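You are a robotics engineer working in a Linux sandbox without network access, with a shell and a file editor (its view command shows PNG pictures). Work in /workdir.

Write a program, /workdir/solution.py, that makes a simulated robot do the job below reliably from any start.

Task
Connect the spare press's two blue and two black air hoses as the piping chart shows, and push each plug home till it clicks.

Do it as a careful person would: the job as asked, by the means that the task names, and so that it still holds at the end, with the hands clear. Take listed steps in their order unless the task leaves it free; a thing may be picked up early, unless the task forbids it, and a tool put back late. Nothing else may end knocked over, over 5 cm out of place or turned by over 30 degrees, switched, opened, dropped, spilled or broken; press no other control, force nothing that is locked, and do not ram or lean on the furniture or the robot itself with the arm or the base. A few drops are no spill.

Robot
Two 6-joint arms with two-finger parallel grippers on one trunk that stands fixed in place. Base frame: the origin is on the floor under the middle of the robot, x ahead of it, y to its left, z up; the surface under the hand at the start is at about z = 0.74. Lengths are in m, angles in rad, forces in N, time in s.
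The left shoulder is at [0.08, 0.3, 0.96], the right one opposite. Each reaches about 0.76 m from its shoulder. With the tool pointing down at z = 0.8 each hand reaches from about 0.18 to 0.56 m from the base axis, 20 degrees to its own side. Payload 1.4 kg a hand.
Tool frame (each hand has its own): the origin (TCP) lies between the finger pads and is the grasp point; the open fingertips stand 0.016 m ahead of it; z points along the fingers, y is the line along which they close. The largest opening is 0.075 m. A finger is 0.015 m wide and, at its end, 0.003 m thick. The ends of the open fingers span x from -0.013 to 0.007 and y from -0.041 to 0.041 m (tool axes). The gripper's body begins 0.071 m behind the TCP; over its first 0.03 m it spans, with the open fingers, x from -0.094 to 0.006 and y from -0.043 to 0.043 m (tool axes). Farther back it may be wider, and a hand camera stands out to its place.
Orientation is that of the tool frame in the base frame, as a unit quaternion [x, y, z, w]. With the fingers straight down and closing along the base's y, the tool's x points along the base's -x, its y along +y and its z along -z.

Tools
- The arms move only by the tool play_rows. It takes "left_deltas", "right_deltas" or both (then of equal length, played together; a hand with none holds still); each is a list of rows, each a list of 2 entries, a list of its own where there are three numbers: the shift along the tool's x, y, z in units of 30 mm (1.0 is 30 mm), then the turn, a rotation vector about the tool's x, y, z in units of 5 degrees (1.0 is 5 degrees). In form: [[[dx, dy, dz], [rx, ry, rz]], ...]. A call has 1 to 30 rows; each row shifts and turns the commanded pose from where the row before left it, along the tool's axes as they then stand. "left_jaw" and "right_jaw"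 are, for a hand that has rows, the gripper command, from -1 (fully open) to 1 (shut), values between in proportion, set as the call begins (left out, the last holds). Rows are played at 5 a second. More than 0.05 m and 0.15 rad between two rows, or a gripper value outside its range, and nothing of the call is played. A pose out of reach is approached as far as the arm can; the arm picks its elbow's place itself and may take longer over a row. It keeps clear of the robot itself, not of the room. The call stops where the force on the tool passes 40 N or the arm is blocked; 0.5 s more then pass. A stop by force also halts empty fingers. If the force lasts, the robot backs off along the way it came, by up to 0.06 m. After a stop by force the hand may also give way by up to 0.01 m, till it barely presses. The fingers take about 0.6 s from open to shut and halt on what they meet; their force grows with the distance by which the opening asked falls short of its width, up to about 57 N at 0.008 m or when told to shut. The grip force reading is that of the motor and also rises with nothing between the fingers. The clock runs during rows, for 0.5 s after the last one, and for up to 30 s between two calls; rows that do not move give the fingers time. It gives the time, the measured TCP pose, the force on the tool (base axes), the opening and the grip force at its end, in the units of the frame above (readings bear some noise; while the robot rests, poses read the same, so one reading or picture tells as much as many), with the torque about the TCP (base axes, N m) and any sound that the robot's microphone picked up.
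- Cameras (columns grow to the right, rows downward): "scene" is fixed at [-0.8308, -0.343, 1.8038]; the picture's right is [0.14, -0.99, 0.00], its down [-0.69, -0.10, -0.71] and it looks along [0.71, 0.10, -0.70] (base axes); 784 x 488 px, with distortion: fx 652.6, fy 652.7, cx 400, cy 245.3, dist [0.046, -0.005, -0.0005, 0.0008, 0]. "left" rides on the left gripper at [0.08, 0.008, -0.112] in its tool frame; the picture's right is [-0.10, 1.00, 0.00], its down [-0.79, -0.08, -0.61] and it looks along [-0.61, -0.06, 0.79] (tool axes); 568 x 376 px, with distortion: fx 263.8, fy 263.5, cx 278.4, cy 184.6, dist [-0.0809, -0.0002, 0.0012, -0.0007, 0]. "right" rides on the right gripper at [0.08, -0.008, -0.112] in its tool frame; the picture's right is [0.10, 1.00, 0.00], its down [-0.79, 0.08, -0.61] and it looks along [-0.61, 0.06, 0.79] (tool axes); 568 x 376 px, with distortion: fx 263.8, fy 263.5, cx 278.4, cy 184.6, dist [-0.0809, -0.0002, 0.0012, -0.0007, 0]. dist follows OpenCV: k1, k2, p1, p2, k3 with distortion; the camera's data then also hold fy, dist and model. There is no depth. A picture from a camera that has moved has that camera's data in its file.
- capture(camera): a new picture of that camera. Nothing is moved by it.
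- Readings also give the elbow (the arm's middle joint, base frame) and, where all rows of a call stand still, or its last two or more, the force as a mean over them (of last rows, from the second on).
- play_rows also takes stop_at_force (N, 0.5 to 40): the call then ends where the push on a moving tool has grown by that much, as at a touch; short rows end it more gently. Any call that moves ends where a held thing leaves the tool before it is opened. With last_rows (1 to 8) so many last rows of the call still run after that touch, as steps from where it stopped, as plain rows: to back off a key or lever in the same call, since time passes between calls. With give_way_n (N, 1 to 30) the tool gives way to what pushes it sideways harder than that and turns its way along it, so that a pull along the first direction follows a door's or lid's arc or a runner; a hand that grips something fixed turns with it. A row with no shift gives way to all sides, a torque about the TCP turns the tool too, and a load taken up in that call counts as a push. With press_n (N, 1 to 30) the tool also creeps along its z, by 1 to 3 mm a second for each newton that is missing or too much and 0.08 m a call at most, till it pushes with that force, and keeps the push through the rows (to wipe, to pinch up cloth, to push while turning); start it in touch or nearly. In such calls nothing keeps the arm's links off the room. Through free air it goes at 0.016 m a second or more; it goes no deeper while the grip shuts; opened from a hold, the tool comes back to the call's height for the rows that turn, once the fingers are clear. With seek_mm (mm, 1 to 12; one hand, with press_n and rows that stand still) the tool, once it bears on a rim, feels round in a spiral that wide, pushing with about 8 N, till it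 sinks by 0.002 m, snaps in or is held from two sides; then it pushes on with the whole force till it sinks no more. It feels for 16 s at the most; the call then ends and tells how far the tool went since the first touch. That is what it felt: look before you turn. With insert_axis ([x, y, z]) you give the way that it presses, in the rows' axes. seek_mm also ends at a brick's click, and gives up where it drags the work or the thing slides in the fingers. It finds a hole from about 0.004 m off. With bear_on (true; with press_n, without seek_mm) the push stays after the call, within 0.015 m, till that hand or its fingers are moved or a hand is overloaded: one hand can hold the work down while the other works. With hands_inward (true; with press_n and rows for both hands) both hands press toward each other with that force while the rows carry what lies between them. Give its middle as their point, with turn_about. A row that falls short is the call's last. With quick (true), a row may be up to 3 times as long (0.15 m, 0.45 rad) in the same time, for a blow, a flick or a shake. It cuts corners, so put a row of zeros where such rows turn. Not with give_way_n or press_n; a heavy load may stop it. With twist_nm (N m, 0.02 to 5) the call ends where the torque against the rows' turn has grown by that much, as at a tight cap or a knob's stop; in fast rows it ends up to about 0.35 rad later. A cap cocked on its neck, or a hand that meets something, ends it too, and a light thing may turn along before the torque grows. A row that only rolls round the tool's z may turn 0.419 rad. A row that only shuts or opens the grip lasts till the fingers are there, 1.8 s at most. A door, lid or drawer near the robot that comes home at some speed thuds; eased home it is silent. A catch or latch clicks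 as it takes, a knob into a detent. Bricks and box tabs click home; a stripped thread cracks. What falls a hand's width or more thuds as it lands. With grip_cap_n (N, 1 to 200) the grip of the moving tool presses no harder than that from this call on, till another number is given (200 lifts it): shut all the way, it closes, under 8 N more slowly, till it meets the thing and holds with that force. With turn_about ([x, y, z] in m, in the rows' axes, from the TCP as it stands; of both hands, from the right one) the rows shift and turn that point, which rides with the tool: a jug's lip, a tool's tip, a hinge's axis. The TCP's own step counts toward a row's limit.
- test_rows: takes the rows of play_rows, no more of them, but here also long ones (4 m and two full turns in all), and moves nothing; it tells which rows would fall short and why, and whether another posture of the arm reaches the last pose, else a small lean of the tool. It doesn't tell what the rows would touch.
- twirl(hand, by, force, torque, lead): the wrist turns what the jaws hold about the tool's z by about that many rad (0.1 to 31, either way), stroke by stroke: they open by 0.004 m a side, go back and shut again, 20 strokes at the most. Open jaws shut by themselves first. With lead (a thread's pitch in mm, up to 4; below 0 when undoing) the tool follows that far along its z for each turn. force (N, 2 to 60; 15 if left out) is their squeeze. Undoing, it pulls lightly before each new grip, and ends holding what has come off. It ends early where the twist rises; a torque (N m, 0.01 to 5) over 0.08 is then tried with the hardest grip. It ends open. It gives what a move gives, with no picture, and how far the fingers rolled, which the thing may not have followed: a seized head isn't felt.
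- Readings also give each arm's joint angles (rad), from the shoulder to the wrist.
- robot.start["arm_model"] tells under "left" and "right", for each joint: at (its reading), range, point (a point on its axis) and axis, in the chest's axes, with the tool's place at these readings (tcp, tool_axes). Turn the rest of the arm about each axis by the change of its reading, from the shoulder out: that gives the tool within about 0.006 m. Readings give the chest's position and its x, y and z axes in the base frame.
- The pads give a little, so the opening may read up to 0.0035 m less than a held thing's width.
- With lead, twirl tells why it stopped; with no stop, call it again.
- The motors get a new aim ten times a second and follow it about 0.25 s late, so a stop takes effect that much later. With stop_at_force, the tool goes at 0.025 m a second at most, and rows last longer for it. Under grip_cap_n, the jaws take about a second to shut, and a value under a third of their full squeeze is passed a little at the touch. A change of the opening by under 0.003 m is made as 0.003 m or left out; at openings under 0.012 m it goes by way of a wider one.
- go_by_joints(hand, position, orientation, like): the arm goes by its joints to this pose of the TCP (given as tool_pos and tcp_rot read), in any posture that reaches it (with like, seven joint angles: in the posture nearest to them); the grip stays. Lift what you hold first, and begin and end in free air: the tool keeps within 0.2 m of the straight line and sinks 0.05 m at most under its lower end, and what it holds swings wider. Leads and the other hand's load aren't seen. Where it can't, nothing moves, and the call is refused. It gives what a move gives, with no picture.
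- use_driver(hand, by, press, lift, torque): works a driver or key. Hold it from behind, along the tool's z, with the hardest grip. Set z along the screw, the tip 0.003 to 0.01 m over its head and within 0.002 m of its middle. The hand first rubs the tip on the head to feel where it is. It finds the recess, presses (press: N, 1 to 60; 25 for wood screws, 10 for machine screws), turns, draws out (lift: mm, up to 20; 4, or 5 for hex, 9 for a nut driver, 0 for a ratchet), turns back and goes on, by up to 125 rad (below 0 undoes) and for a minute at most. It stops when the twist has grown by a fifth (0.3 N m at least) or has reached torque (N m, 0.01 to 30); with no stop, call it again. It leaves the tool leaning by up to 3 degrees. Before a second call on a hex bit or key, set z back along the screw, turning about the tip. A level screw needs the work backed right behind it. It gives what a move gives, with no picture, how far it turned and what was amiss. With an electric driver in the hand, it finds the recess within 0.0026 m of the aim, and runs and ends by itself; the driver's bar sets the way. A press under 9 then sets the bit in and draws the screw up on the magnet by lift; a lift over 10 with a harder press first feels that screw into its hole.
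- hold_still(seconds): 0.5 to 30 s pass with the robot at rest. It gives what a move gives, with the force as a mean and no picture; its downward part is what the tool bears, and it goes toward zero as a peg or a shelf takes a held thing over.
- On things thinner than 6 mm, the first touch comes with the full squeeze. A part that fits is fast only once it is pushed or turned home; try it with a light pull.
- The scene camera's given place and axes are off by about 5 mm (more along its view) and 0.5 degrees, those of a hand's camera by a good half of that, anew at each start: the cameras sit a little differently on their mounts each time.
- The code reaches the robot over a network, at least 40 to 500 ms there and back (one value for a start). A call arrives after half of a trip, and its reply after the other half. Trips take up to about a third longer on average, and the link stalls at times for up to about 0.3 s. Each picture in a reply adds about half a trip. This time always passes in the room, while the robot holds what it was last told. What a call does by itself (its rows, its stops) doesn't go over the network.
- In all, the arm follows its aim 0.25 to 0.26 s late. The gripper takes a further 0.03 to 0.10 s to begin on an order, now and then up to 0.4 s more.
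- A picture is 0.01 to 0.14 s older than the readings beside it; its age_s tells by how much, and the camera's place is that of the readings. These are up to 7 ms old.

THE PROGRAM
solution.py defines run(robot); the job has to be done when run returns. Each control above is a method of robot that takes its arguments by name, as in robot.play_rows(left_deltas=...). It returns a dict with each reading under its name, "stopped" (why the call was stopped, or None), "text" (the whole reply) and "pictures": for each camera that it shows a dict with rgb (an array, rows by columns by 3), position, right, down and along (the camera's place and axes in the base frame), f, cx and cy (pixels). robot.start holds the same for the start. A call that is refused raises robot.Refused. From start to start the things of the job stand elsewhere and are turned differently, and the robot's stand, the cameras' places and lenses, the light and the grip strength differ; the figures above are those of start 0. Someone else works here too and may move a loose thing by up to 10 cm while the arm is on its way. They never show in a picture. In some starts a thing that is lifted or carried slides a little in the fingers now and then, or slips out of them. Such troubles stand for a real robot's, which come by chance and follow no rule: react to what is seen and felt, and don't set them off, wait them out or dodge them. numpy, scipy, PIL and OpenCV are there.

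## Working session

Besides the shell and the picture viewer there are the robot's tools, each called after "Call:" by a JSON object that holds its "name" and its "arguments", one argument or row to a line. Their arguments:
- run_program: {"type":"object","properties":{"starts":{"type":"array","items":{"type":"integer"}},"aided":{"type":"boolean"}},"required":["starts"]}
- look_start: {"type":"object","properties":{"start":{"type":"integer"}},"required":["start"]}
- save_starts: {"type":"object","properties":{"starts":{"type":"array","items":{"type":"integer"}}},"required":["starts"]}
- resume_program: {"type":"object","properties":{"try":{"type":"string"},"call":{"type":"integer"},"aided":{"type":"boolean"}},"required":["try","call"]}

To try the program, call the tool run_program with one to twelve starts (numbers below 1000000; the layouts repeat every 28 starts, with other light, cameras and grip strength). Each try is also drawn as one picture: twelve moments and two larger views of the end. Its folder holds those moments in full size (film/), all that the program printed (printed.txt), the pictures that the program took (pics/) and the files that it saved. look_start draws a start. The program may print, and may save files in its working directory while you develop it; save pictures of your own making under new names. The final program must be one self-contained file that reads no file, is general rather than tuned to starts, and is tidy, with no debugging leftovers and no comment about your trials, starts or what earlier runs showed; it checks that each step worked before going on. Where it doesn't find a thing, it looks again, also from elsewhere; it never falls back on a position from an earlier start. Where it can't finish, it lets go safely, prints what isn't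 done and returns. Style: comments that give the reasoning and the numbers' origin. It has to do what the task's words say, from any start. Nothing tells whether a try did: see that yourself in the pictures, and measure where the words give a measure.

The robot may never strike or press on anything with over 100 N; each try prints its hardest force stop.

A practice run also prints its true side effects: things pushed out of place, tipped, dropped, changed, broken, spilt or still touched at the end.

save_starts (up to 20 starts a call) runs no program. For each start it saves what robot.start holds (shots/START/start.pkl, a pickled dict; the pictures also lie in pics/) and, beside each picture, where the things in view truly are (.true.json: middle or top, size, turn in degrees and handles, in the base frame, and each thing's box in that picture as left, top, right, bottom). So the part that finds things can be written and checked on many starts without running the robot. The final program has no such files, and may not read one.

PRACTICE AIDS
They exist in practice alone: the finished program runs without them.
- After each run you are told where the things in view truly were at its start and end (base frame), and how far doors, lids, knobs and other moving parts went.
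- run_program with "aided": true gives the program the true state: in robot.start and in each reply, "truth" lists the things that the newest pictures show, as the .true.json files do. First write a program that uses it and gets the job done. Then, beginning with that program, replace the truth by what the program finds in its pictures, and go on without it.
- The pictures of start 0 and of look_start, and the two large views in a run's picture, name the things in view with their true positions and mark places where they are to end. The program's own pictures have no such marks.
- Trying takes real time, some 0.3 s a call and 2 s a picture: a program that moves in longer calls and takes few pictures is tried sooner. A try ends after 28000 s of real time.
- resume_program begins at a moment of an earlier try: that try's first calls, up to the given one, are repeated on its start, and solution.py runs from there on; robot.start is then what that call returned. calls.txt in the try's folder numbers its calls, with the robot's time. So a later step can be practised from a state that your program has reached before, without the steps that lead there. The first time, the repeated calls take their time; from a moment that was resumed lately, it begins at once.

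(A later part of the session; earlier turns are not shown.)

```bash
cd /workdir && cat src/40_arm.py src/50_bench.py
```

```text
# ---------------------------------------------------------------- moving an arm
# Measured by pushing: each joint is a spring between its aim and its angle (N m / rad), and
# friction leaves it short of the aim by about DEAD_BAND (rad).

STIFFNESS = np.array([80, 80, 80, 10, 10, 10.0])
DEAD_BAND = np.array([5, 14, 12, 12, 12, 12]) * 1e-3
WIDEST, SHUT = 0.075, 0.0
SHORT = 'the arm fell short'
STILL = [[0.0, 0.0, 0.0], [0.0, 0.0, 0.0]]


def droop(q):
    """What shoulder and elbow bend, unread, under the hand: 0.05 rad per metre of lever, fitted to pictures."""
    fore = np.hypot(*FOREARM) * np.sin(q[..., 1] + q[..., 2] - np.arctan2(FOREARM[1], FOREARM[0]))
    return 0.05 * (fore[..., None] * [0, 1, 1, 0, 0, 0] + UPPER_ARM * np.sin(q[..., 1:2]) * [0, 1, 0, 0, 0, 0])


class Setback(Exception):
    """A step did not work out; the job goes on from a fresh look."""


class Arm:
    """One arm. Frames given to it are true ones: it allows for what its joint readings are off by."""

    def __init__(self, robot, hand):
        self.robot, self.hand = robot, hand
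        self.error = np.zeros(9)  # what each joint is off by, and the tool's place in the first posture
        self.lag = np.array([-DEAD_BAND, DEAD_BAND])  # aim less angle, after turning either way
        self.aim = None  # the commanded frame, while it is known
        self.snaps, self.shot = 0, None
        self.held = None  # the frame of what the fingers hold, in tool axes
        self.read(robot.start)
        self.first = self.q
        self.given_mount = inverse(tool_frame(hand, self.q)) @ camera_frame(robot.start['pictures'][hand])
        self.mount = self.given_mount

    def read(self, reply):
        q, s = reply[f'{self.hand}_joint angles'], SIDE[self.hand]
        q = np.array([-s * q[0], q[1], q[3], q[4], s * (q[5] - np.pi / 2), s * q[6]])
        # The tool's place is given more finely than the angles.
        rest = reply[f'{self.hand}_tool_pos'] - tool_frame(self.hand, q)[:3, 3]
        self.q = q + np.linalg.pinv(jacobian(self.hand, q), rcond=0.05) @ rest
        self.opening = reply[f'{self.hand}_width']
        self.force = np.array(reply[f'{self.hand}_force'])
        self.snaps += sum(word in line for line in reply['text'].split('\n') if line.startswith('heard')
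                          for word in ('snap', 'click'))

    def shift(self, error):
        """However the joints are off, the readings are true to millimetres where the hand starts."""
        bent = self.first + droop(self.first) + error[:6]
        return (tool_frame(self.hand, self.first) - tool_frame(self.hand, bent))[:3, 3] + error[6:]

    def pose_with(self, error):
        return shifted(tool_frame(self.hand, self.q + droop(self.q) + error[:6]), self.shift(error))

    @property
    def pose(self):
        return self.pose_with(self.error)

    def angles(self, poses):
        """What the joints read at these true frames; NaN where out of reach."""
        q = joints_for(self.hand, shifted(np.asarray(poses), -self.shift(self.error)))
        return q - droop(q) - self.error[:6]

    def look(self):
        picture = self.robot.capture(camera=self.hand)['pictures'][self.hand]
        shot = Shot(picture, self.pose @ self.mount, self.opening)
        shot.mask_hand(self.mount)
        shot.maps, self.shot = materials(shot), shot
        return shot

    def take_hold(self):
        """Makes the commanded frame known again, by commanding the present one."""
        self.aim = tool_frame(self.hand, self.q)
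        try:
            self.read(self.robot.go_by_joints(hand=self.hand, position=self.aim[:3, 3].tolist(),
                                              orientation=Rotation.from_matrix(self.aim[:3, :3]).as_quat().tolist()))
        except self.robot.Refused:
            pass  # it is then off by the joints' lag, which settle() takes up

    def play(self, aims, step, opening=None, pause=0):
        """Commands the joint angles in turn, step metres a row. Returns why it was stopped, or None."""
        if self.aim is None:
            self.take_hold()
        rows, frames = [], [self.aim]
        for goal in (tool_frame(self.hand, q) for q in aims):
            whole = untwist(inverse(frames[-1]) @ goal)
            count = int(max(np.linalg.norm(whole[3:]) / step, np.linalg.norm(whole[:3]) / min(5 * step, 0.14))) + 1
            frames += list(frames[-1] @ twist(whole * np.arange(1, count + 1)[:, None] / count))
        for before, after in zip(frames, frames[1:]):
            row = untwist(inverse(before) @ after)
            rows.append([(row[3:] / 0.03).tolist(), (row[:3] / (5 * DEG)).tolist()])
        rows += [STILL] * pause
        jaw = {} if opening is None else {f'{self.hand}_jaw': float(1 - 2 * opening / WIDEST)}
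        self.aim = frames[-1]
        for i in range(0, len(rows), 30):
            reply = self.robot.play_rows(**{f'{self.hand}_deltas': rows[i:i + 30]}, **jaw)
            self.read(reply)
            if reply['stopped']:
                self.aim = tool_frame(self.hand, self.q)
                return reply['stopped']
            if 'short by' in reply['text']:
                self.aim = None
                return SHORT
        return None

    def grip(self, opening):
        self.play([], 0, opening, pause=5)

    def joints(self, poses):
        q = self.angles(poses)
        if np.isnan(q).any():
            raise Setback('a pose is out of reach')
        return np.clip(q, JOINT_LOW - [0, 0, 0.1, 0, 0, 0] + 0.035, JOINT_HIGH - 0.035)

    def lead(self, turn):
        """What to add to the aims, so that joints turning so get there. Idle ones are held mid-band."""
        return self.lag.mean(0) + np.clip(turn / 0.0015, -1, 1) * (self.lag[1] - self.lag[0]) / 2

    def follow(self, poses, step=0.02, opening=None, free=True):
        """Moves through the frames. With free, nothing is touched, and the lag is learnt from the result."""
        goals = self.joints(poses)
        turns = np.diff(np.vstack([self.q, goals]), axis=0)
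        aims = goals + self.lead(turns)
        stopped = self.play(aims, step, opening)
        if stopped == SHORT and np.linalg.norm(self.pose[:3, 3] - poses[-1][:3, 3]) < 0.012:
            return  # only on the way
        if stopped:
            raise Setback(stopped)
        for j in np.flatnonzero((np.abs(turns[-1]) > 0.0015) & free):
            way = int(turns[-1, j] > 0)
            seen = np.clip(aims[-1, j] - self.q[j], -3 * DEAD_BAND[j], 3 * DEAD_BAND[j])
            self.lag[way, j] += 0.7 * (seen - self.lag[way, j])
            band = np.clip(self.lag[1, j] - self.lag[0, j], DEAD_BAND[j], 3 * DEAD_BAND[j])
            self.lag[1 - way, j] = self.lag[way, j] + (-band if way else band)

    def settle(self, goal, within=MM, point=(0, 0, 0), tries=4):
        """Closes in on the frame till the given point of the tool is there."""
        for _ in range(tries):
            miss = untwist(inverse(self.pose) @ goal)[:3]
            if np.linalg.norm(apply(self.pose, point) - apply(goal, point)) < within and np.abs(miss).max() < 0.02:
                return
            self.follow([goal], 0.012)

    def push(self, line, point, force):
        """Pushes with that force (a vector, N) at a point of the tool, keeping the attitude of the frame line.

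        The aim is the frame on the line that the tool has got to, plus what the springs give under
        the force. Pressing by the robot's own control would fold the soft wrist instead.
        """
        way = unit(force * [1, 1, 0])
        goal = shifted(line, way * (way @ (apply(self.pose, point) - apply(line, point)) + 2 * MM))
        twisting = jacobian(self.hand, self.q, point).T @ force
        return self.play([self.joints(goal) + twisting / STIFFNESS], 0.012)

    def relax(self):
        """Takes the push off, without moving."""
        self.play([self.q + self.lag.mean(0)], 0.025)


# ---------------------------------------------------------------- what stands where

PLATFORM = np.array([(-0.08, -0.43, 0.8), (0.16, 0.43, 0.855)])  # the robot's own, seen in the pictures
SHOULDERS = np.array([[(0.06 - x, y - half, 0), (0.06 + x, y + half, top)] for y in (-0.3, 0.3)
                      for x, half, top in ((0.046, 0.048, 1.1), (0.03, 0.1, 0.885))])  # as test_rows has them
POSTS = np.array([[(-0.06, -0.06, 0), (0.06, 0.06, 2.0)], *SHOULDERS])  # these can't be passed overhead
# The chart stands somewhere within these, in the press's frame. It leans back at 54 degrees.
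CHART_BOXES = np.array([[(-0.27, 0.07 + 0.72 * rise, 0), (0.27, 0.45, rise)] for rise in np.arange(0.015, 0.28, 0.025)])
CELL, CORNER, CELLS = 2.5 * MM, np.array([-0.6, -1.1]), (640, 880)
GRID = np.dstack([*np.moveaxis(CORNER + CELL * np.moveaxis(np.indices(CELLS), 0, -1), -1, 0), np.full(CELLS, LYING_Z)])
TRAVEL_Z = 0.85  # the fingertips then pass over seated plugs and all of the press but its knob


def cells_of(X):
    i = np.clip((X[..., :2] - CORNER) / CELL + 0.5, 0, np.array(CELLS) - 1).astype(int)
    return i[..., 0], i[..., 1]


def behind_platform(plug, camera):
    """Whether the platform hides part of a plug at that frame from the camera, or nearly so."""
    return hidden_by(PLATFORM[None], apply(plug, patch((-16, 8), (-8, 8))), camera[:3, 3], 8 * MM).any()


def hand_points(hand, poses, opening):
    """Points on the underside of the hand and its camera at these frames."""
    z = np.r_[16:-45:-6, -53, -62] * MM
    thick, far = (np.interp(-z, -FINGER[:, 0], FINGER[:, i]) for i in (1, 2))
    far = np.minimum(far, -0.0185 + 0.95 * z)  # the slanting edge as it collides is straight
    points = [np.c_[FINGER_BACK + (far - FINGER_BACK) * k, s * (opening / 2 + thick * (1 - 0.7 * k)), z]
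              for s in (-1, 1) for k in (0, 0.5, 1)]
    points.append([(x, y, -0.071) for x in np.linspace(-0.094, 0.006, 5) for y in (-0.05, -0.025, 0, 0.025, 0.05)])
    ball = unit([(x, y, z) for x in (-1, 0, 1) for y in (-1, 0, 1) for z in (0, 1) if x or y or z])
    points += [(0.084, 0, -0.117) + 0.022 * ball, [(0.03, 0, -0.11), (0.05, 0, -0.11)]]
    R, p = poses[..., :3, :3], poses[..., :3, 3]
    # A wrist motor sticks out on the side away from the shoulder.
    wrist = p - R @ WRIST_TO_TCP
    motor = wrist + 0.11 * level(heading_of(wrist - arm_base(hand))) - 0.04 * UP
    return np.concatenate([np.vstack(points) @ np.swapaxes(R, -1, -2) + p[..., None, :], motor[..., None, :]], -2)


class Bench:
    """Keeps the press's place and both arms' joint offsets up to date from the pictures (a Kalman filter),
    and knows how high things stand everywhere."""

    PRESS, ARM = slice(18, 21), {'left': slice(0, 9), 'right': slice(9, 18)}

    def __init__(self, robot):
        self.arms = {hand: Arm(robot, hand) for hand in SIDE}
        self.place = None  # x, y and yaw of the press
        unsure = np.r_[np.array([0.6, 0.9, 0.8, 3, 2, 3]) * DEG, np.array([3, 4, 2]) * MM]
        self.spread = np.diag(np.r_[unsure, unsure, 0.05, 0.05, 0.2] ** 2)
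        self.plugged = set()
        self.chart = None  # the press's frame when it was found: the chart stands behind that
        self.loose, self.failed = [], []  # the plugs on the table, and the grips that have failed
        self.ground = {name: np.zeros(CELLS, np.float32) for name in ('seen', 'table', *COLOURS)}  # as last seen

    @property
    def press(self):
        return frame(spin(2, self.place[2]), (*self.place[:2], TABLE))

    def expect(self, arm):
        """The camera's frame relative to the press, and how that changes with the unknowns."""
        def view(change):
            x, y, yaw = self.place + change[self.PRESS]
            camera = arm.pose_with(arm.error + change[self.ARM[arm.hand]]) @ arm.mount
            return inverse(frame(spin(2, yaw), (x, y, TABLE))) @ camera
        expected = view(np.zeros(21))
        return expected, np.array([untwist(inverse(expected) @ view(1e-5 * e)) for e in np.eye(21)]).T / 1e-5

    def learn(self, miss, H, noise):
        gain = self.spread @ H.T @ np.linalg.inv(H @ self.spread @ H.T + noise)
        change = gain @ miss
        self.spread -= gain @ H @ self.spread
        self.place = self.place + change[self.PRESS]
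        for arm in self.arms.values():
            arm.error = arm.error + change[self.ARM[arm.hand]]

    def doubt_press(self, distance):
        self.spread[self.PRESS, self.PRESS] += np.diag([distance, distance, distance / 0.15]) ** 2

    def doubt_arm(self, arm):
        """The offsets change a little with the posture."""
        own = self.ARM[arm.hand]
        self.spread[own, own] += np.diag(np.array([0.02, 0.06, 0.06, 0.15, 0.15, 0.1, 0, 0, 0]) * DEG) ** 2

    def observe(self, arm, shot, search=False):
        """Finds the press in the picture and learns from it. Returns the camera's frame relative to it, or None."""
        unmodelled, fit = spread_of(0.3 * DEG, 1.2 * MM), None
        if self.place is not None:
            expected, H = self.expect(arm)
            spread = H @ self.spread @ H.T + unmodelled
            fit = fit_press(shot, [expected], expected, 4 * spread, self.plugged)
            if fit is None and shot.shows(shot.project(PRESS_EDGES.point, expected)).mean() > 0.2:
                near = np.random.default_rng(0).multivariate_normal(np.zeros(6), 2 * spread + spread_of(DEG, 4 * MM), 1500)
                fit = fit_press(shot, climb(shot, expected @ twist(near), 30), expected, 25 * spread, self.plugged)
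        if fit is None and search:
            starts = search_press(shot)
            fit = fit_press(shot, starts, starts[0], spread_of(5 * DEG, 0.03), self.plugged, 60) if len(starts) else None
            if fit is not None:
                press = shot.pose @ inverse(fit[0])
                if press[2, 2] < np.cos(12 * DEG) or abs(press[2, 3] - TABLE) > 0.05:
                    return None
                self.place = np.r_[press[:2, 3], heading_of(press[:3, 0])]
                self.chart = self.press if self.chart is None else self.chart
                self.doubt_press(0.03)
        if fit is None:
            return None
        seen, noise = fit[0], np.linalg.inv(fit[1] + np.linalg.inv(spread_of(5 * DEG, 0.03))) + unmodelled
        expected, H = self.expect(arm)
        miss = untwist(inverse(expected) @ seen)
        if miss @ np.linalg.solve(H @ self.spread @ H.T + noise, miss) > 40:
            self.doubt_press(0.01)  # too far off for chance: it has been moved
        self.learn(miss, H, noise)
        shot.pose = arm.pose @ arm.mount
        return seen

    def touched_table(self, arm):
        """Learns from fingertips that rest on the table."""
        def height(change):
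            pose = arm.pose_with(arm.error + change[self.ARM[arm.hand]])
            return apply(pose, [(x, s * arm.opening / 2, FINGERTIP) for x in (-0.007, FINGER_BACK) for s in (-1, 1)])[:, 2].min()
        now = height(np.zeros(21))
        H = np.array([[(height(1e-5 * e) - now) / 1e-5 for e in np.eye(21)]])
        self.doubt_arm(arm)
        if now - TABLE < 2 * MM + 2 * np.sqrt(H @ self.spread @ H.T):  # or else they rest on a hose
            self.learn(np.array([TABLE - now]), H, np.eye(1) * (0.5 * MM) ** 2)

    def look(self, arm, search=False):
        shot = arm.look()
        shot.view = self.observe(arm, shot, search)
        if self.place is not None and arm.held is None:
            self.note_table(shot)
        return shot

    def in_sight(self, shot, X, pose=None):
        """Which points the picture shows, near enough and not behind the press or the platform."""
        pose = shot.pose if pose is None else pose
        eye, back = pose[:3, 3], inverse(self.press)
        seen = shot.shows(shot.project(X, pose)) & (np.linalg.norm(X - eye, axis=1) < min(0.52, 2.4 * (eye[2] - TABLE)))
        seen[seen] = ~hidden_by(PLATFORM[None], X[seen], eye, 4 * MM)
        seen[seen] = ~hidden_by(PRESS_BOXES[1:], apply(back, X[seen]), apply(back, eye), MM)
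        return seen

    def note_table(self, shot):
        """Enters what lies on the table in this picture, in place of what was known there."""
        low, high = (cells_of(shot.pose[:3, 3] + d) for d in (-0.42, 0.42))
        window = np.s_[low[0]:high[0], low[1]:high[1]]
        places = GRID[window]
        seen = self.in_sight(shot, places.reshape(-1, 3)).reshape(places.shape[:2])
        uv, ground = shot.project(places[seen]), {}
        for name in ('table', 'metal', *COLOURS):
            ground[name] = np.zeros(seen.shape, np.float32)
            ground[name][seen] = sample(shot.maps[name], uv)
        for name, known in self.ground.items():
            known[window][seen] = ground[name][seen] if name in ground else 1
        old = [plug for plug in self.loose if not self.in_sight(shot, apply(plug.pose, patch((-32, 0, 30), (-14, 14)))).all()]
        # The platform's dark edge may look like a plug's collar.
        new = [plug for plug in spot_plugs(shot, places, ground)
               if not self.is_seated(shot, plug) and not behind_platform(plug.pose, shot.pose)]
        for plug in new:
            same = [other for other in old if other.colour == plug.colour and np.linalg.norm(other.place - plug.place) < 0.03]
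            if same:
                old.remove(min(same, key=lambda other: np.linalg.norm(other.place - plug.place)))
        self.loose = old + new

    def trace(self, plug):
        """Follows the plug's hose over the map, as the best of many smooth paths along its colour.

        Returns the path, and the side of the plug to which the hose bends: 1 for its left, -1 for its right.
        """
        likely = blur(np.maximum(self.ground[plug.colour], 0.25 * (1 - self.ground['table'])), 0.8).clip(0, 0.5)
        paths, start = apply(plug.pose, [[(-TIP, 0, 0)]]), heading_of(-plug.pose[:3, 0])
        headings, scores, turns = np.array([start]), np.zeros(1), np.arange(-28, 29, 7) * DEG
        for along in np.arange(0, HOSE_LENGTH, 0.008) / HOSE_LENGTH:
            parent, turn = np.repeat(np.arange(len(paths)), len(turns)), np.tile(turns, len(paths))
            headings = headings[parent] + turn
            ends = paths[parent, -1] + 0.008 * level(headings)
            stiffness = 0.3 if 0.35 < along < 0.65 else 3  # it bends mostly in the middle
            scores = scores[parent] + sample(likely, ((ends[:, :2] - CORNER) / CELL)[:, ::-1]) - stiffness * turn ** 2
            order = np.argsort(-scores)
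            _, first = np.unique(np.c_[(*cells_of(ends), np.rint(headings / 0.25))][order], axis=0, return_index=True)
            keep = order[np.sort(first)[:600]]
            paths, headings, scores = np.concatenate([paths[parent[keep]], ends[keep, None]], 1), headings[keep], scores[keep]
        best = np.argmax(scores + 2 * np.any([np.linalg.norm(paths[:, -1] - other.place, axis=1) < 0.03 for other in self.loose
                                              if other.colour == plug.colour and other is not plug], axis=0))
        return paths[best], 1 if headings[best] < start else -1

    def forget_hose(self, plug):
        """Takes this plug's hose off the map, as it is about to be moved."""
        path, _ = self.trace(plug)
        gone = [other for other in self.loose if other is plug
                or other.colour == plug.colour and np.linalg.norm(other.place - path[-1]) < 0.03]
        self.loose = [other for other in self.loose if other not in gone]
        hose = np.zeros(CELLS, np.uint8)
        for X in (path, *(apply(other.pose, patch((-20, 20), (0,))) for other in gone)):
            cv2.polylines(hose, [np.c_[cells_of(X)][:, ::-1].astype(np.int32)], False, 1, 7)
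        self.ground['table'][hose > 0], self.ground[plug.colour][hose > 0] = 1, 0

    def failures(self, grip):
        """A cost for trying again where a grip has failed, most of all in the same way."""
        return sum(1.5 + ((old.hand, old.flip) == (grip.hand, grip.flip)) + (old.pitch == grip.pitch) for old in self.failed
                   if np.linalg.norm(old.plug.place - grip.plug.place) < 0.015)

    def is_seated(self, shot, plug):
        """Whether what was taken for a plug on the table is one in a port, in the same line of sight."""
        eye = shot.pose[:3, 3]
        return any(np.linalg.norm(np.cross(apply(self.press, mouth(port) - [0, 0.01, 0]) - eye, unit(plug.place - eye))) < 0.012
                   for port in self.plugged)

    def gaps(self, X, posts=True):
        """For each box that the hands must keep off: how far the points lie beside it, and how far above its top."""
        fixtures = [(np.eye(4), [PLATFORM, *POSTS] if posts else [PLATFORM])]
        if self.place is not None:
            fixtures += [(self.press, PRESS_BOXES), (self.chart, CHART_BOXES)]
        for T, boxes in fixtures:
            x, y, z = np.moveaxis(apply(inverse(T), X).astype(np.float32), -1, 0)
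            for low, high in np.float32(boxes):
                across, along = np.maximum(low[0] - x, x - high[0]), np.maximum(low[1] - y, y - high[1])
                yield np.hypot(across.clip(0), along.clip(0)) + np.maximum(across, along).clip(max=0), z - high[2]

    def too_low(self, hand, poses, opening, margin):
        """By how much the hand at these frames has to rise to keep the margin; below 0 where it is clear."""
        return np.max([np.where(beside < margin, margin - above, -1).max(-1)
                       for beside, above in self.gaps(hand_points(hand, poses, opening), posts=False)], axis=0)

    def room(self, X):
        """How far points are from the nearest fixture."""
        return np.min([np.maximum(beside, above) for beside, above in self.gaps(X)], axis=0)

    def clearance(self, hand, poses, opening):
        """How far the hand at these frames is from the nearest fixture; -1 where the arm can't reach."""
        kept = np.full(poses.shape[:-2], -1.0)
        reached = joint_room(self.arms[hand].angles(poses)) > 0.05
        kept[reached] = self.room(hand_points(hand, poses[reached], opening)).min(-1)
        return kept

    def route(self, arm, start, goal, opening, height, lane=None):
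        """Frames round the shoulder from above the start to above the goal, at that height at least.

        With lane, they keep that far in front of the press's middle while they pass it.
        """
        ends = np.array([polar(arm.hand, start), polar(arm.hand, goal)])
        way = np.linspace(*ends, int(np.abs((ends[1] - ends[0]) / [0.06, 0.02, 1, 0.12, 0.12, 0.12]).max()) + 3)
        for _ in range(0 if lane is None else 40):
            u, v, _ = apply(inverse(self.press), from_polar(arm.hand, way)[:, :3, 3]).T
            behind = (v > -lane + 2 * np.maximum(np.abs(u) - 0.24, 0)) & (way[:, 1] > 0.215)
            way[1:-1, 1] -= 0.008 * behind[1:-1]
        floor = way[:, 2] + self.too_low(arm.hand, from_polar(arm.hand, way), opening, 0.02)
        way[:, 2] = np.maximum(way[:, 2], ndimage.maximum_filter1d(np.maximum(floor, height), 7))
        for _ in range(25):  # up there the arm reaches less far, and the wrist bends down less
            q = arm.angles(from_polar(arm.hand, way))
            way[:, 1] -= 0.01 * ~(q[:, 2] > JOINT_LOW[2] - 0.05)
            way[:, 4] += 2 * DEG * (q[:, 3] > JOINT_HIGH[3] - 0.06)
        return from_polar(arm.hand, way)

    def travel(self, arm, goal, opening=None, height=TRAVEL_Z, lane=None, step=0.04):
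        """Takes the hand up, round its shoulder and down to the frame."""
        poses = self.route(arm, arm.pose, goal, max(arm.opening, opening or 0), height, lane)
        if poses[0, 2, 3] > arm.pose[2, 3] + 0.005:
            # It rises straight at first, since the fingers may stand between things.
            clear = shifted(arm.pose, min(poses[0, 2, 3] - arm.pose[2, 3], 0.11) * UP)
            arm.follow([between(arm.pose, clear, 0.25), between(arm.pose, clear, 0.6), between(clear, poses[0], 0.5), poses[0]])
        arm.follow(poses[1:], step, opening)
        if poses[-1, 2, 3] > goal[2, 3] + 0.005:
            arm.settle(poses[-1], 0.004, tries=1)
            arm.follow([between(poses[-1], goal, 0.5), goal], 0.015)
        self.doubt_arm(arm)

    def park(self, arm):
        """Puts an arm out of the other's way, if it isn't."""
        if arm.pose[1, 3] * SIDE[arm.hand] < 0.26 or arm.pose[2, 3] < 0.93:
            self.travel(arm, from_polar(arm.hand, np.array([SIDE[arm.hand] * 15 * DEG, 0.23, 0.99, 0, 0, 0])))

    def use(self, hand):
        self.park(self.arms['left' if hand == 'right' else 'right'])
        return self.arms[hand]
```

```bash
cd /workdir && cat src/60_plan.py src/65_hands.py
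```

```text
# ---------------------------------------------------------------- planning holds

HOME = 0.01  # how deep the nose goes into a port
SEAT_PITCHES = np.array([12, 6, 18, 24, 0]) * DEG  # the best first
HOVER = 0.06  # from so high above its grip the camera sees a plug clear of the fingers
REGRIP = 3.0  # the cost of one more grip; a finger that has to land on another hose costs about 1.5


def grip_frame(place, heading, flip, pitch, roll=0.0):
    """The tool's frame round a lying plug, with the fingertips on the table. With flip, the hand faces its hose.

    The more upright the fingers, the farther back they must hold for their slanting edges to clear the press.
    """
    behind = 3 * MM - 0.01 * pitch if flip else 0.013 - 0.022 * max(pitch, 0)
    p = place - behind * level(np.asarray(heading))
    p[..., 2] = TABLE + FINGERTIP * np.cos(pitch) + FINGER_BACK * np.abs(np.sin(pitch))
    return frame(attitude(heading + flip * np.pi, pitch, roll), p)


def usual_hold(flip, pitch):
    """A plug's frame in tool axes after such a grip."""
    place = np.array([0, 0, LYING_Z])
    return inverse(grip_frame(place, 0.0, flip, pitch)) @ frame(np.eye(3), place)


def port_frame(port, depth):
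    """A plug's frame in the press's, with its tip that far inside the port."""
    return frame(spin(2, np.pi / 2), mouth(port) + np.multiply.outer(np.asarray(depth) - TIP, [0, 1, 0]))


def seat_room(bench, hand, port, pitch):
    """The hand's clearance while it seats a plug; below 0 if it can't."""
    held = usual_hold(0, pitch)
    poses = bench.press @ port_frame(port, [-0.005, 0]) @ inverse(held)
    q = bench.arms[hand].angles(poses[-1])
    if joint_room(q) < 0.06:
        return -1
    aim = q + jacobian(hand, q, held[:3, 3]).T @ bench.press[:3, 1] * 22 / STIFFNESS
    return bench.clearance(hand, poses, 0.014).min() if joint_room(aim + [0, 0, 0.15, 0, 0, 0]) > 0.03 else -1


def seaters(bench, port):
    """The hands and pitches that can seat a plug in the port, each with a cost."""
    ways = {}
    for hand in SIDE:
        # Far from the shoulder and across its line, the wrist gives more under the push.
        offset = apply(inverse(bench.press), arm_base(hand)) - mouth(port)
        awkward = 3 * max(np.hypot(*offset[:2]) - 0.42, 0) + 0.4 * abs(offset[0] / np.hypot(*offset[:2]))
        for i, pitch in enumerate(SEAT_PITCHES):
            room = seat_room(bench, hand, port, pitch)
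            if room > 0.001:
                ways[hand, pitch] = awkward + 0.1 * i + tightness(room)
    return ways


def tightness(room):
    """A cost for coming that near to a fixture. The platform's place is known to about 5 mm."""
    return np.where(room > 0.001, 1.5 * rescale(room, 0.016, 0) ** 2, np.inf)


def strain(q, slack):
    """A cost for joints that come within slack of their ends. Nearly stretched, the arm also sags and follows badly."""
    elbow = np.nan_to_num(q[..., 2])
    return np.where(elbow > 0.8, rescale(joint_room(q), slack, 0.05) + 2 * rescale(elbow, 1.2, 0.8), np.inf)


class Grip:
    """A way to take a plug."""

    def __init__(self, plug, hand, flip, pitch, roll):
        self.plug, self.hand, self.flip, self.pitch, self.roll = plug, hand, flip, pitch, roll

    def frame(self, pose, aside=0.0):
        return grip_frame(apply(pose, (0, aside, 0)), heading_of(pose[:3, 0]), self.flip, self.pitch, self.roll)


def grips_for(bench, plug):
    """Every way to take the plug that keeps the hand clear, with its cost."""
    opening, aside = plug.faces[0] - plug.faces[1], np.mean(plug.faces)
    for hand in SIDE:
        for flip in (0, 1):
            grips = [Grip(plug, hand, flip, pitch, roll) for pitch in (*SEAT_PITCHES, -10 * DEG)
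                     for roll in (0.0, -10 * DEG, 10 * DEG)]
            poses = np.array([grip.frame(plug.pose, aside) for grip in grips])
            room = np.minimum(*(bench.clearance(hand, shifted(poses, z * UP), opening) for z in (0, HOVER)))
            for grip, pose, cost in zip(grips, poses, tightness(room) + strain(bench.arms[hand].angles(poses), 0.25)):
                camera = pose @ bench.arms[hand].mount
                if np.isfinite(cost) and not behind_platform(plug.pose, shifted(camera, (HOVER - 0.01) * UP)):
                    yield grip, (cost + 1.5 * plug.crowding + 3 * abs(grip.roll) + abs(grip.pitch - SEAT_PITCHES[0])
                                 + 3 * (1 - plug.score) + 0.7 * behind_platform(plug.pose, camera) + bench.failures(grip))


class Spots:
    """Places and headings at which a plug may be laid down, each with a cost.

    A hose is like two stiff legs, 0.2 m long, with a weak spring between them. Let down from above, it comes
    to lie as a V of about 70 degrees, with its other leg on the side to which it bends.
    """

    def __init__(self, bench, bend, anchor=None):
        self.bench, self.bend, self.anchor = bench, bend, anchor
        u, v, turn = (a.ravel() for a in np.meshgrid(np.arange(-0.52, 0.53, 0.04), np.arange(-0.28, 0.17, 0.04),
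                                                     np.arange(-180, 180, 15) * DEG))
        frames = bench.press @ frame(spin(2, turn + np.pi / 2), np.c_[u, v, np.full(len(u), LYING_Z - TABLE)])
        mate = frame(spin(2, bend * 70 * DEG), (-0.13, bend * 0.19, 0))
        around, leg = patch((-35, 0, 35), (-30, 0, 30)), patch((-70, -115, -160, -205), (-15, 15))
        parts = [(around, 8, 8), (leg, 2, 5)]  # points, and the costs of finding a hose and of finding no room there
        if bend and anchor is None:
            parts += [(apply(mate, 1.5 * around), 2, 10), (apply(mate, leg), 1.5, 5)]
        table = np.maximum(bench.ground['table'], 0.6 * (1 - bench.ground['seen']))
        filled = cv2.morphologyEx(table, cv2.MORPH_CLOSE, np.ones((9, 9)))  # as it would be without hoses
        hoses, off = np.minimum(6 * blur(rescale(filled - table, 0.15, 0.6), 8), 1), 1 - blur(filled, 4)
        cost = np.zeros(len(u))
        for points, crossing, lost in parts:
            X = points @ np.swapaxes(frames[:, :3, :3], 1, 2) + frames[:, None, :3, 3]
            cost += (crossing * hoses[cells_of(X)] + lost * np.maximum(off[cells_of(X)], rescale(bench.room(X), 0.03, 0))).mean(1)
        if anchor is not None:  # its bend has to stay about in front of that port
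            bend_at = apply(bench.press, mouth(anchor) - [0, LEG, 0])
            cost += 40 * (np.linalg.norm(frames[:, :3, 3] - LEG * frames[:, :3, 0] - bend_at, axis=1) - 0.06).clip(0)
        keep = np.argsort(cost)[:2500]
        self.frames, self.cost, self.u, self.v, self.turn = frames[keep], cost[keep], u[keep], v[keep], turn[keep]
        self.known = {}

    def reach(self, hand, flip, pitch, sway=0.0):
        """The cost of having the hand round a plug at each spot, if the plug is turned by up to sway."""
        if (hand, flip, pitch, sway) not in self.known:
            costs = []
            for turn in {-sway, sway}:
                poses = grip_frame(self.frames[:, :3, 3], heading_of(self.frames[:, :3, 0]) + turn, flip, pitch)
                costs.append(tightness(self.bench.clearance(hand, poses, 0.03) - 0.015)
                             + strain(self.bench.arms[hand].angles(poses), 0.4))
            self.known[hand, flip, pitch, sway] = np.max(costs, axis=0)
        return self.known[hand, flip, pitch, sway]

    def staging(self, port):
        """The cost of each spot as the one from which a plug is taken to the port."""
        side = np.sign(PORT_U[port])
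        hands = {hand for hand, _ in seaters(self.bench, port)} or set(SIDE)
        cost = self.cost + np.min([self.reach(hand, 0, SEAT_PITCHES[0], 25 * DEG) for hand in hands], axis=0)
        if self.anchor is not None:
            return cost
        cost = cost + 0.4 * np.abs(self.turn) + 3 * np.abs(self.v + 0.06) + 3 * np.abs(side * self.u - 0.34)
        return np.where(side * self.u > 0.23, cost, np.inf)

    def best(self, grip, port):
        """Where to lay a plug held so, on its way to the port: a frame, and the cost with all further grips."""
        final, here = self.staging(port), self.reach(grip.hand, grip.flip, grip.pitch)
        # Failing a staging spot, any spot will do from which another grip reaches one.
        onward = [self.cost + self.reach(hand, flip, SEAT_PITCHES[0], 25 * DEG) + REGRIP
                  + (self.reach(hand, flip, SEAT_PITCHES[0]) + final).min() for hand in SIDE for flip in (0, 1)]
        total = here + np.min([final, *onward], axis=0)
        return self.frames[total.argmin()], total.min() + REGRIP


# ---------------------------------------------------------------- handling a plug

HIGH_Z, LOW_Z = 1.03, 0.84  # at the first a hose hangs clear of the table, at the second it trails on it


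class Handling:
    """One hand's dealings with one plug."""

    def __init__(self, bench, grip):
        self.bench, self.grip, self.colour = bench, grip, grip.plug.colour
        self.arm = bench.use(grip.hand)
        self.bias = np.eye(4)  # what a fit in the hand is off by, where it has only the plug's size to go by

    def sight(self, known, within):
        """Looks for the plug again. Returns it with its frame fitted finely, or as it was if the platform is in the way."""
        shot = self.bench.look(self.arm)
        close = [plug for plug in self.bench.loose if plug.colour == self.colour and plug.pose[:3, 0] @ known.pose[:3, 0] > 0.7
                 and np.linalg.norm(plug.place - known.place) < within and plug.shot is shot]
        if not close:
            if behind_platform(known.pose, shot.pose):
                return known
            raise Setback('the plug is not where it was')
        plug = min(close, key=lambda plug: np.linalg.norm(plug.place - known.place))
        pose, found = fit_plug(shot, self.colour, shot.pose, plug.pose, LYING)
        if found > 0.4:
            plug.pose = pose
        return plug

    def touch_down(self, goal):
        """Lowers the hand in small steps till it no longer follows. Returns whether it has met something."""
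        arm = self.arm
        for height in np.arange(4, -18, -3.5) * MM:
            before = arm.pose[2, 3]
            arm.follow([shifted(goal, height * UP)], 0.012, free=False)
            if before - arm.pose[2, 3] < 1.2 * MM and arm.pose[2, 3] > goal[2, 3] + height + 2.5 * MM:
                return True
        return False

    def take(self):
        bench, arm, grip = self.bench, self.arm, self.grip
        plug = grip.plug
        bench.travel(arm, shifted(grip.frame(plug.pose), HOVER * UP), 0.03)
        plug = grip.plug = self.sight(plug, 0.035)
        opening, aside = plug.faces[0] - plug.faces[1], np.mean(plug.faces)
        goal = grip.frame(plug.pose, aside)
        if bench.clearance(arm.hand, goal[None], opening)[0] < MM:
            raise Setback('there is no room for the hand')
        arm.follow([shifted(goal, 0.045 * UP), shifted(goal, 0.024 * UP)], 0.015, opening)
        plug = self.sight(plug, 0.015)
        for attempt in range(4):
            if attempt:
                arm.follow([shifted(arm.pose, 0.016 * UP)], 0.012)
            goal = grip.frame(plug.pose, aside)
            arm.settle(shifted(goal, 0.016 * UP), 1.2 * MM)
            arm.follow([shifted(goal, 0.008 * UP)], 0.012, free=False)
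            if not self.touch_down(goal):
                raise Setback('the fingers find no table')
            if bench.room(arm.pose[:3, 3] - 0.01 * UP) > 0.012:
                bench.touched_table(arm)
            plug = self.sight(plug, 0.015)
            miss = untwist(inverse(arm.pose) @ grip.frame(plug.pose, aside))
            if abs(miss[3]) < 3 * MM and abs(miss[4]) < 4 * MM and abs(miss[2]) < 10 * DEG:
                break
        bench.forget_hose(plug)
        guess = inverse(arm.pose) @ plug.pose
        arm.grip(SHUT)
        # The pads centre the plug and turn it along themselves.
        along = unit(guess[:3, 0] * [1, 0, 1])
        across = np.array([0, np.sign(guess[1, 1]), 0])
        arm.held = frame(np.c_[along, across, np.cross(along, across)], guess[:3, 3] * [1, 0, 1])
        if not 0.0095 < arm.opening < 0.016:
            raise Setback('the fingers hold no plug, or more than one')
        arm.follow([shifted(arm.pose, z * UP) for z in (0.015, 0.04)], 0.012)
        if behind_platform(arm.pose @ arm.held, arm.pose @ arm.mount):
            arm.follow([shifted(arm.pose, 0.04 * UP)], 0.012)
        shot = arm.look()  # out of the hand's deep shadow
        arm.held, found = fit_plug(shot, self.colour, arm.mount, arm.held, PINCHED)
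        if found < 0.35:
            raise Setback('the plug does not show in the fingers')
        self.bias = inverse(fit_plug(shot, self.colour, arm.mount, arm.held, SLID)[0]) @ arm.held
        self.mark = cone_shift(shot, self.colour, inverse(arm.held) @ arm.mount)

    def look(self):
        """A picture with the plug in hand. Allows for it if it has slid."""
        arm = self.arm
        if arm.opening < 0.0095:
            raise Setback('the plug has slipped out')
        shot = self.bench.look(arm)
        if abs(cone_shift(shot, self.colour, inverse(arm.held) @ arm.mount) - self.mark) > 0.7:
            held, found = fit_plug(shot, self.colour, arm.mount, arm.held, SLID, (10, 6, 4, 3, 2, 1.5))
            if found > 0.5:
                arm.held = held @ self.bias
                self.mark = cone_shift(shot, self.colour, inverse(arm.held) @ arm.mount)
        return shot

    def release(self):
        arm = self.arm
        arm.relax()
        arm.grip(0.023)
        arm.held = None
        arm.follow([shifted(arm.pose, z * UP) for z in (0.01, 0.025, 0.05)], 0.015, free=False)

    def lay(self, spot, high=True):
        """Lays the hose down with the plug at that frame, drawing it in so that the rest trails behind."""
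        bench, arm = self.bench, self.arm
        goal = self.grip.frame(spot)
        runs = shifted(goal, np.array([-back * spot[:3, 0] + z * UP for back, z in ((0.1, 0.17), (0.09, 0.09), (0.06, 0.04), (0.02, 0.02))]))
        for _ in range(5):  # a shorter run, where the hand has no room for all of it
            tight = bench.clearance(arm.hand, runs, 0.014) < 0.012
            runs[:, :2, 3] += 0.4 * tight.any() * (goal[:2, 3] - runs[:, :2, 3])
        bench.travel(arm, runs[0], None, HIGH_Z if high else LOW_Z, 0.03 if high else 0.11, 0.03)
        if arm.opening < 0.0095:
            raise Setback('the plug has slipped out')
        arm.follow([*runs[1:], shifted(goal, 0.01 * UP)], 0.015)
        self.touch_down(goal)
        self.release()

    def depth(self, port):
        """The held plug's tip relative to the port's mouth, and the press's frame as this picture has it."""
        arm, shot = self.arm, self.look()
        press = self.bench.press if shot.view is None else arm.pose @ arm.mount @ inverse(shot.view)
        return apply(inverse(press) @ arm.pose @ arm.held, (TIP, 0, 0)) - mouth(port), press

    def line_up(self, port, offset):
        """Brings the tip before the port by sight. Returns the tool's frame for the first touch."""
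        arm = self.arm
        for depth, within in ((-0.005, 1.5 * MM), (-0.004, 0.7 * MM), (-0.003, 0.7 * MM), (-0.003, 1 * MM)):
            tip, press = self.depth(port)
            line = shifted(press @ port_frame(port, 0) @ inverse(arm.held), press[:3, :3] @ offset)
            if np.hypot(*(tip - offset)[::2]) < within and tip[1] > -0.0065 and depth > -0.005:
                break
            arm.settle(shifted(line, depth * press[:3, 1]), 0.5 * MM, apply(arm.held, (TIP, 0, 0)), 3)
        return line, press[:3, 1]

    def feed(self, line, way):
        """Moves along the line till the plug meets something. A push through free air would swing the tip upward."""
        arm, tip = self.arm, apply(self.arm.held, (TIP, 0, 0))
        for depth in np.arange(-1, 10, 2) * MM:
            goal = shifted(line, depth * way)
            arm.follow([goal], 0.012, free=False)
            if way @ (apply(goal, tip) - apply(arm.pose, tip)) > 2.8 * MM:
                return

    def seat(self, port):
        bench, arm = self.bench, self.arm
        goal = bench.press @ port_frame(port, -0.012) @ inverse(arm.held)
        while bench.clearance(arm.hand, goal[None], 0.014)[0] < 0.008 and apply(inverse(bench.press) @ goal @ arm.held, (TIP, 0, 0))[1] < MOUTH_V - 0.005:
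            goal = shifted(goal, MM * bench.press[:3, 1])
        bench.travel(arm, shifted(goal, 0.05 * UP), None, LOW_Z, 0.11, 0.025)
        for height in (0.025, 0.0):
            above = self.depth(port)[1] @ inverse(bench.press) @ goal
            arm.follow([shifted(above, (height + 0.012) * UP), shifted(above, height * UP)], 0.012)
        snaps = arm.snaps
        for offset in np.array([(0, 0, 0), (0, 0, 0), (0, 0, -2), (0, 0, 2), (2, 0, 0), (-2, 0, 0)]) * MM:
            line, way = self.line_up(port, offset)
            point = apply(arm.held, (TIP, 0, 0))
            self.feed(line, way)
            tips = []
            for forces in ((4,), (8, 13)):
                for force in forces:
                    arm.push(line, point, force * way)
                tips.append(self.depth(port)[0])
            if arm.snaps > snaps or tips[1][1] - tips[0][1] > 1.3 * MM:
                for force in (15.5, *np.arange(17, 26.5, 0.9)):
                    if arm.snaps > snaps:
                        break
                    arm.push(line, point, force * way)
                if arm.snaps > snaps:
                    bench.plugged.add(port)
                    self.depth(port)
                    self.release()
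                    return
            else:
                # It stands on the port's rim, which tells how far from the camera the tip really is.
                ray = unit(point - arm.mount[:3, 3])
                arm.held = shifted(arm.held, ray * np.clip(-tips[0][1] / (way @ arm.pose[:3, :3] @ ray), -6 * MM, 6 * MM))
            arm.relax()
            arm.follow([shifted(arm.pose, -0.006 * way)], 0.012, free=False)
        raise Setback(f'the plug does not go into port {port}')

    def give_up(self, anchor):
        """After a setback: lays down a plug that is still held, where it can be taken again, and lifts the hand."""
        bench, arm, grip = self.bench, self.arm, self.grip
        arm.relax()
        if arm.held is not None and 0.0095 < arm.opening < 0.016 and arm.pose[2, 3] > TABLE + 0.03:
            spots = Spots(bench, 0, anchor)
            cost = spots.cost + spots.reach(grip.hand, grip.flip, grip.pitch, 15 * DEG)
            cost = cost + 6 * np.linalg.norm(spots.frames[:, :3, 3] - grip.plug.place, axis=1)
            cost = cost + np.abs(wrap(heading_of(spots.frames[:, :3, 0]) - heading_of(grip.plug.pose[:3, 0])))
            self.lay(spots.frames[cost.argmin()], False)
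        elif arm.held is not None or arm.pose[2, 3] < TRAVEL_Z:
            self.release()
```

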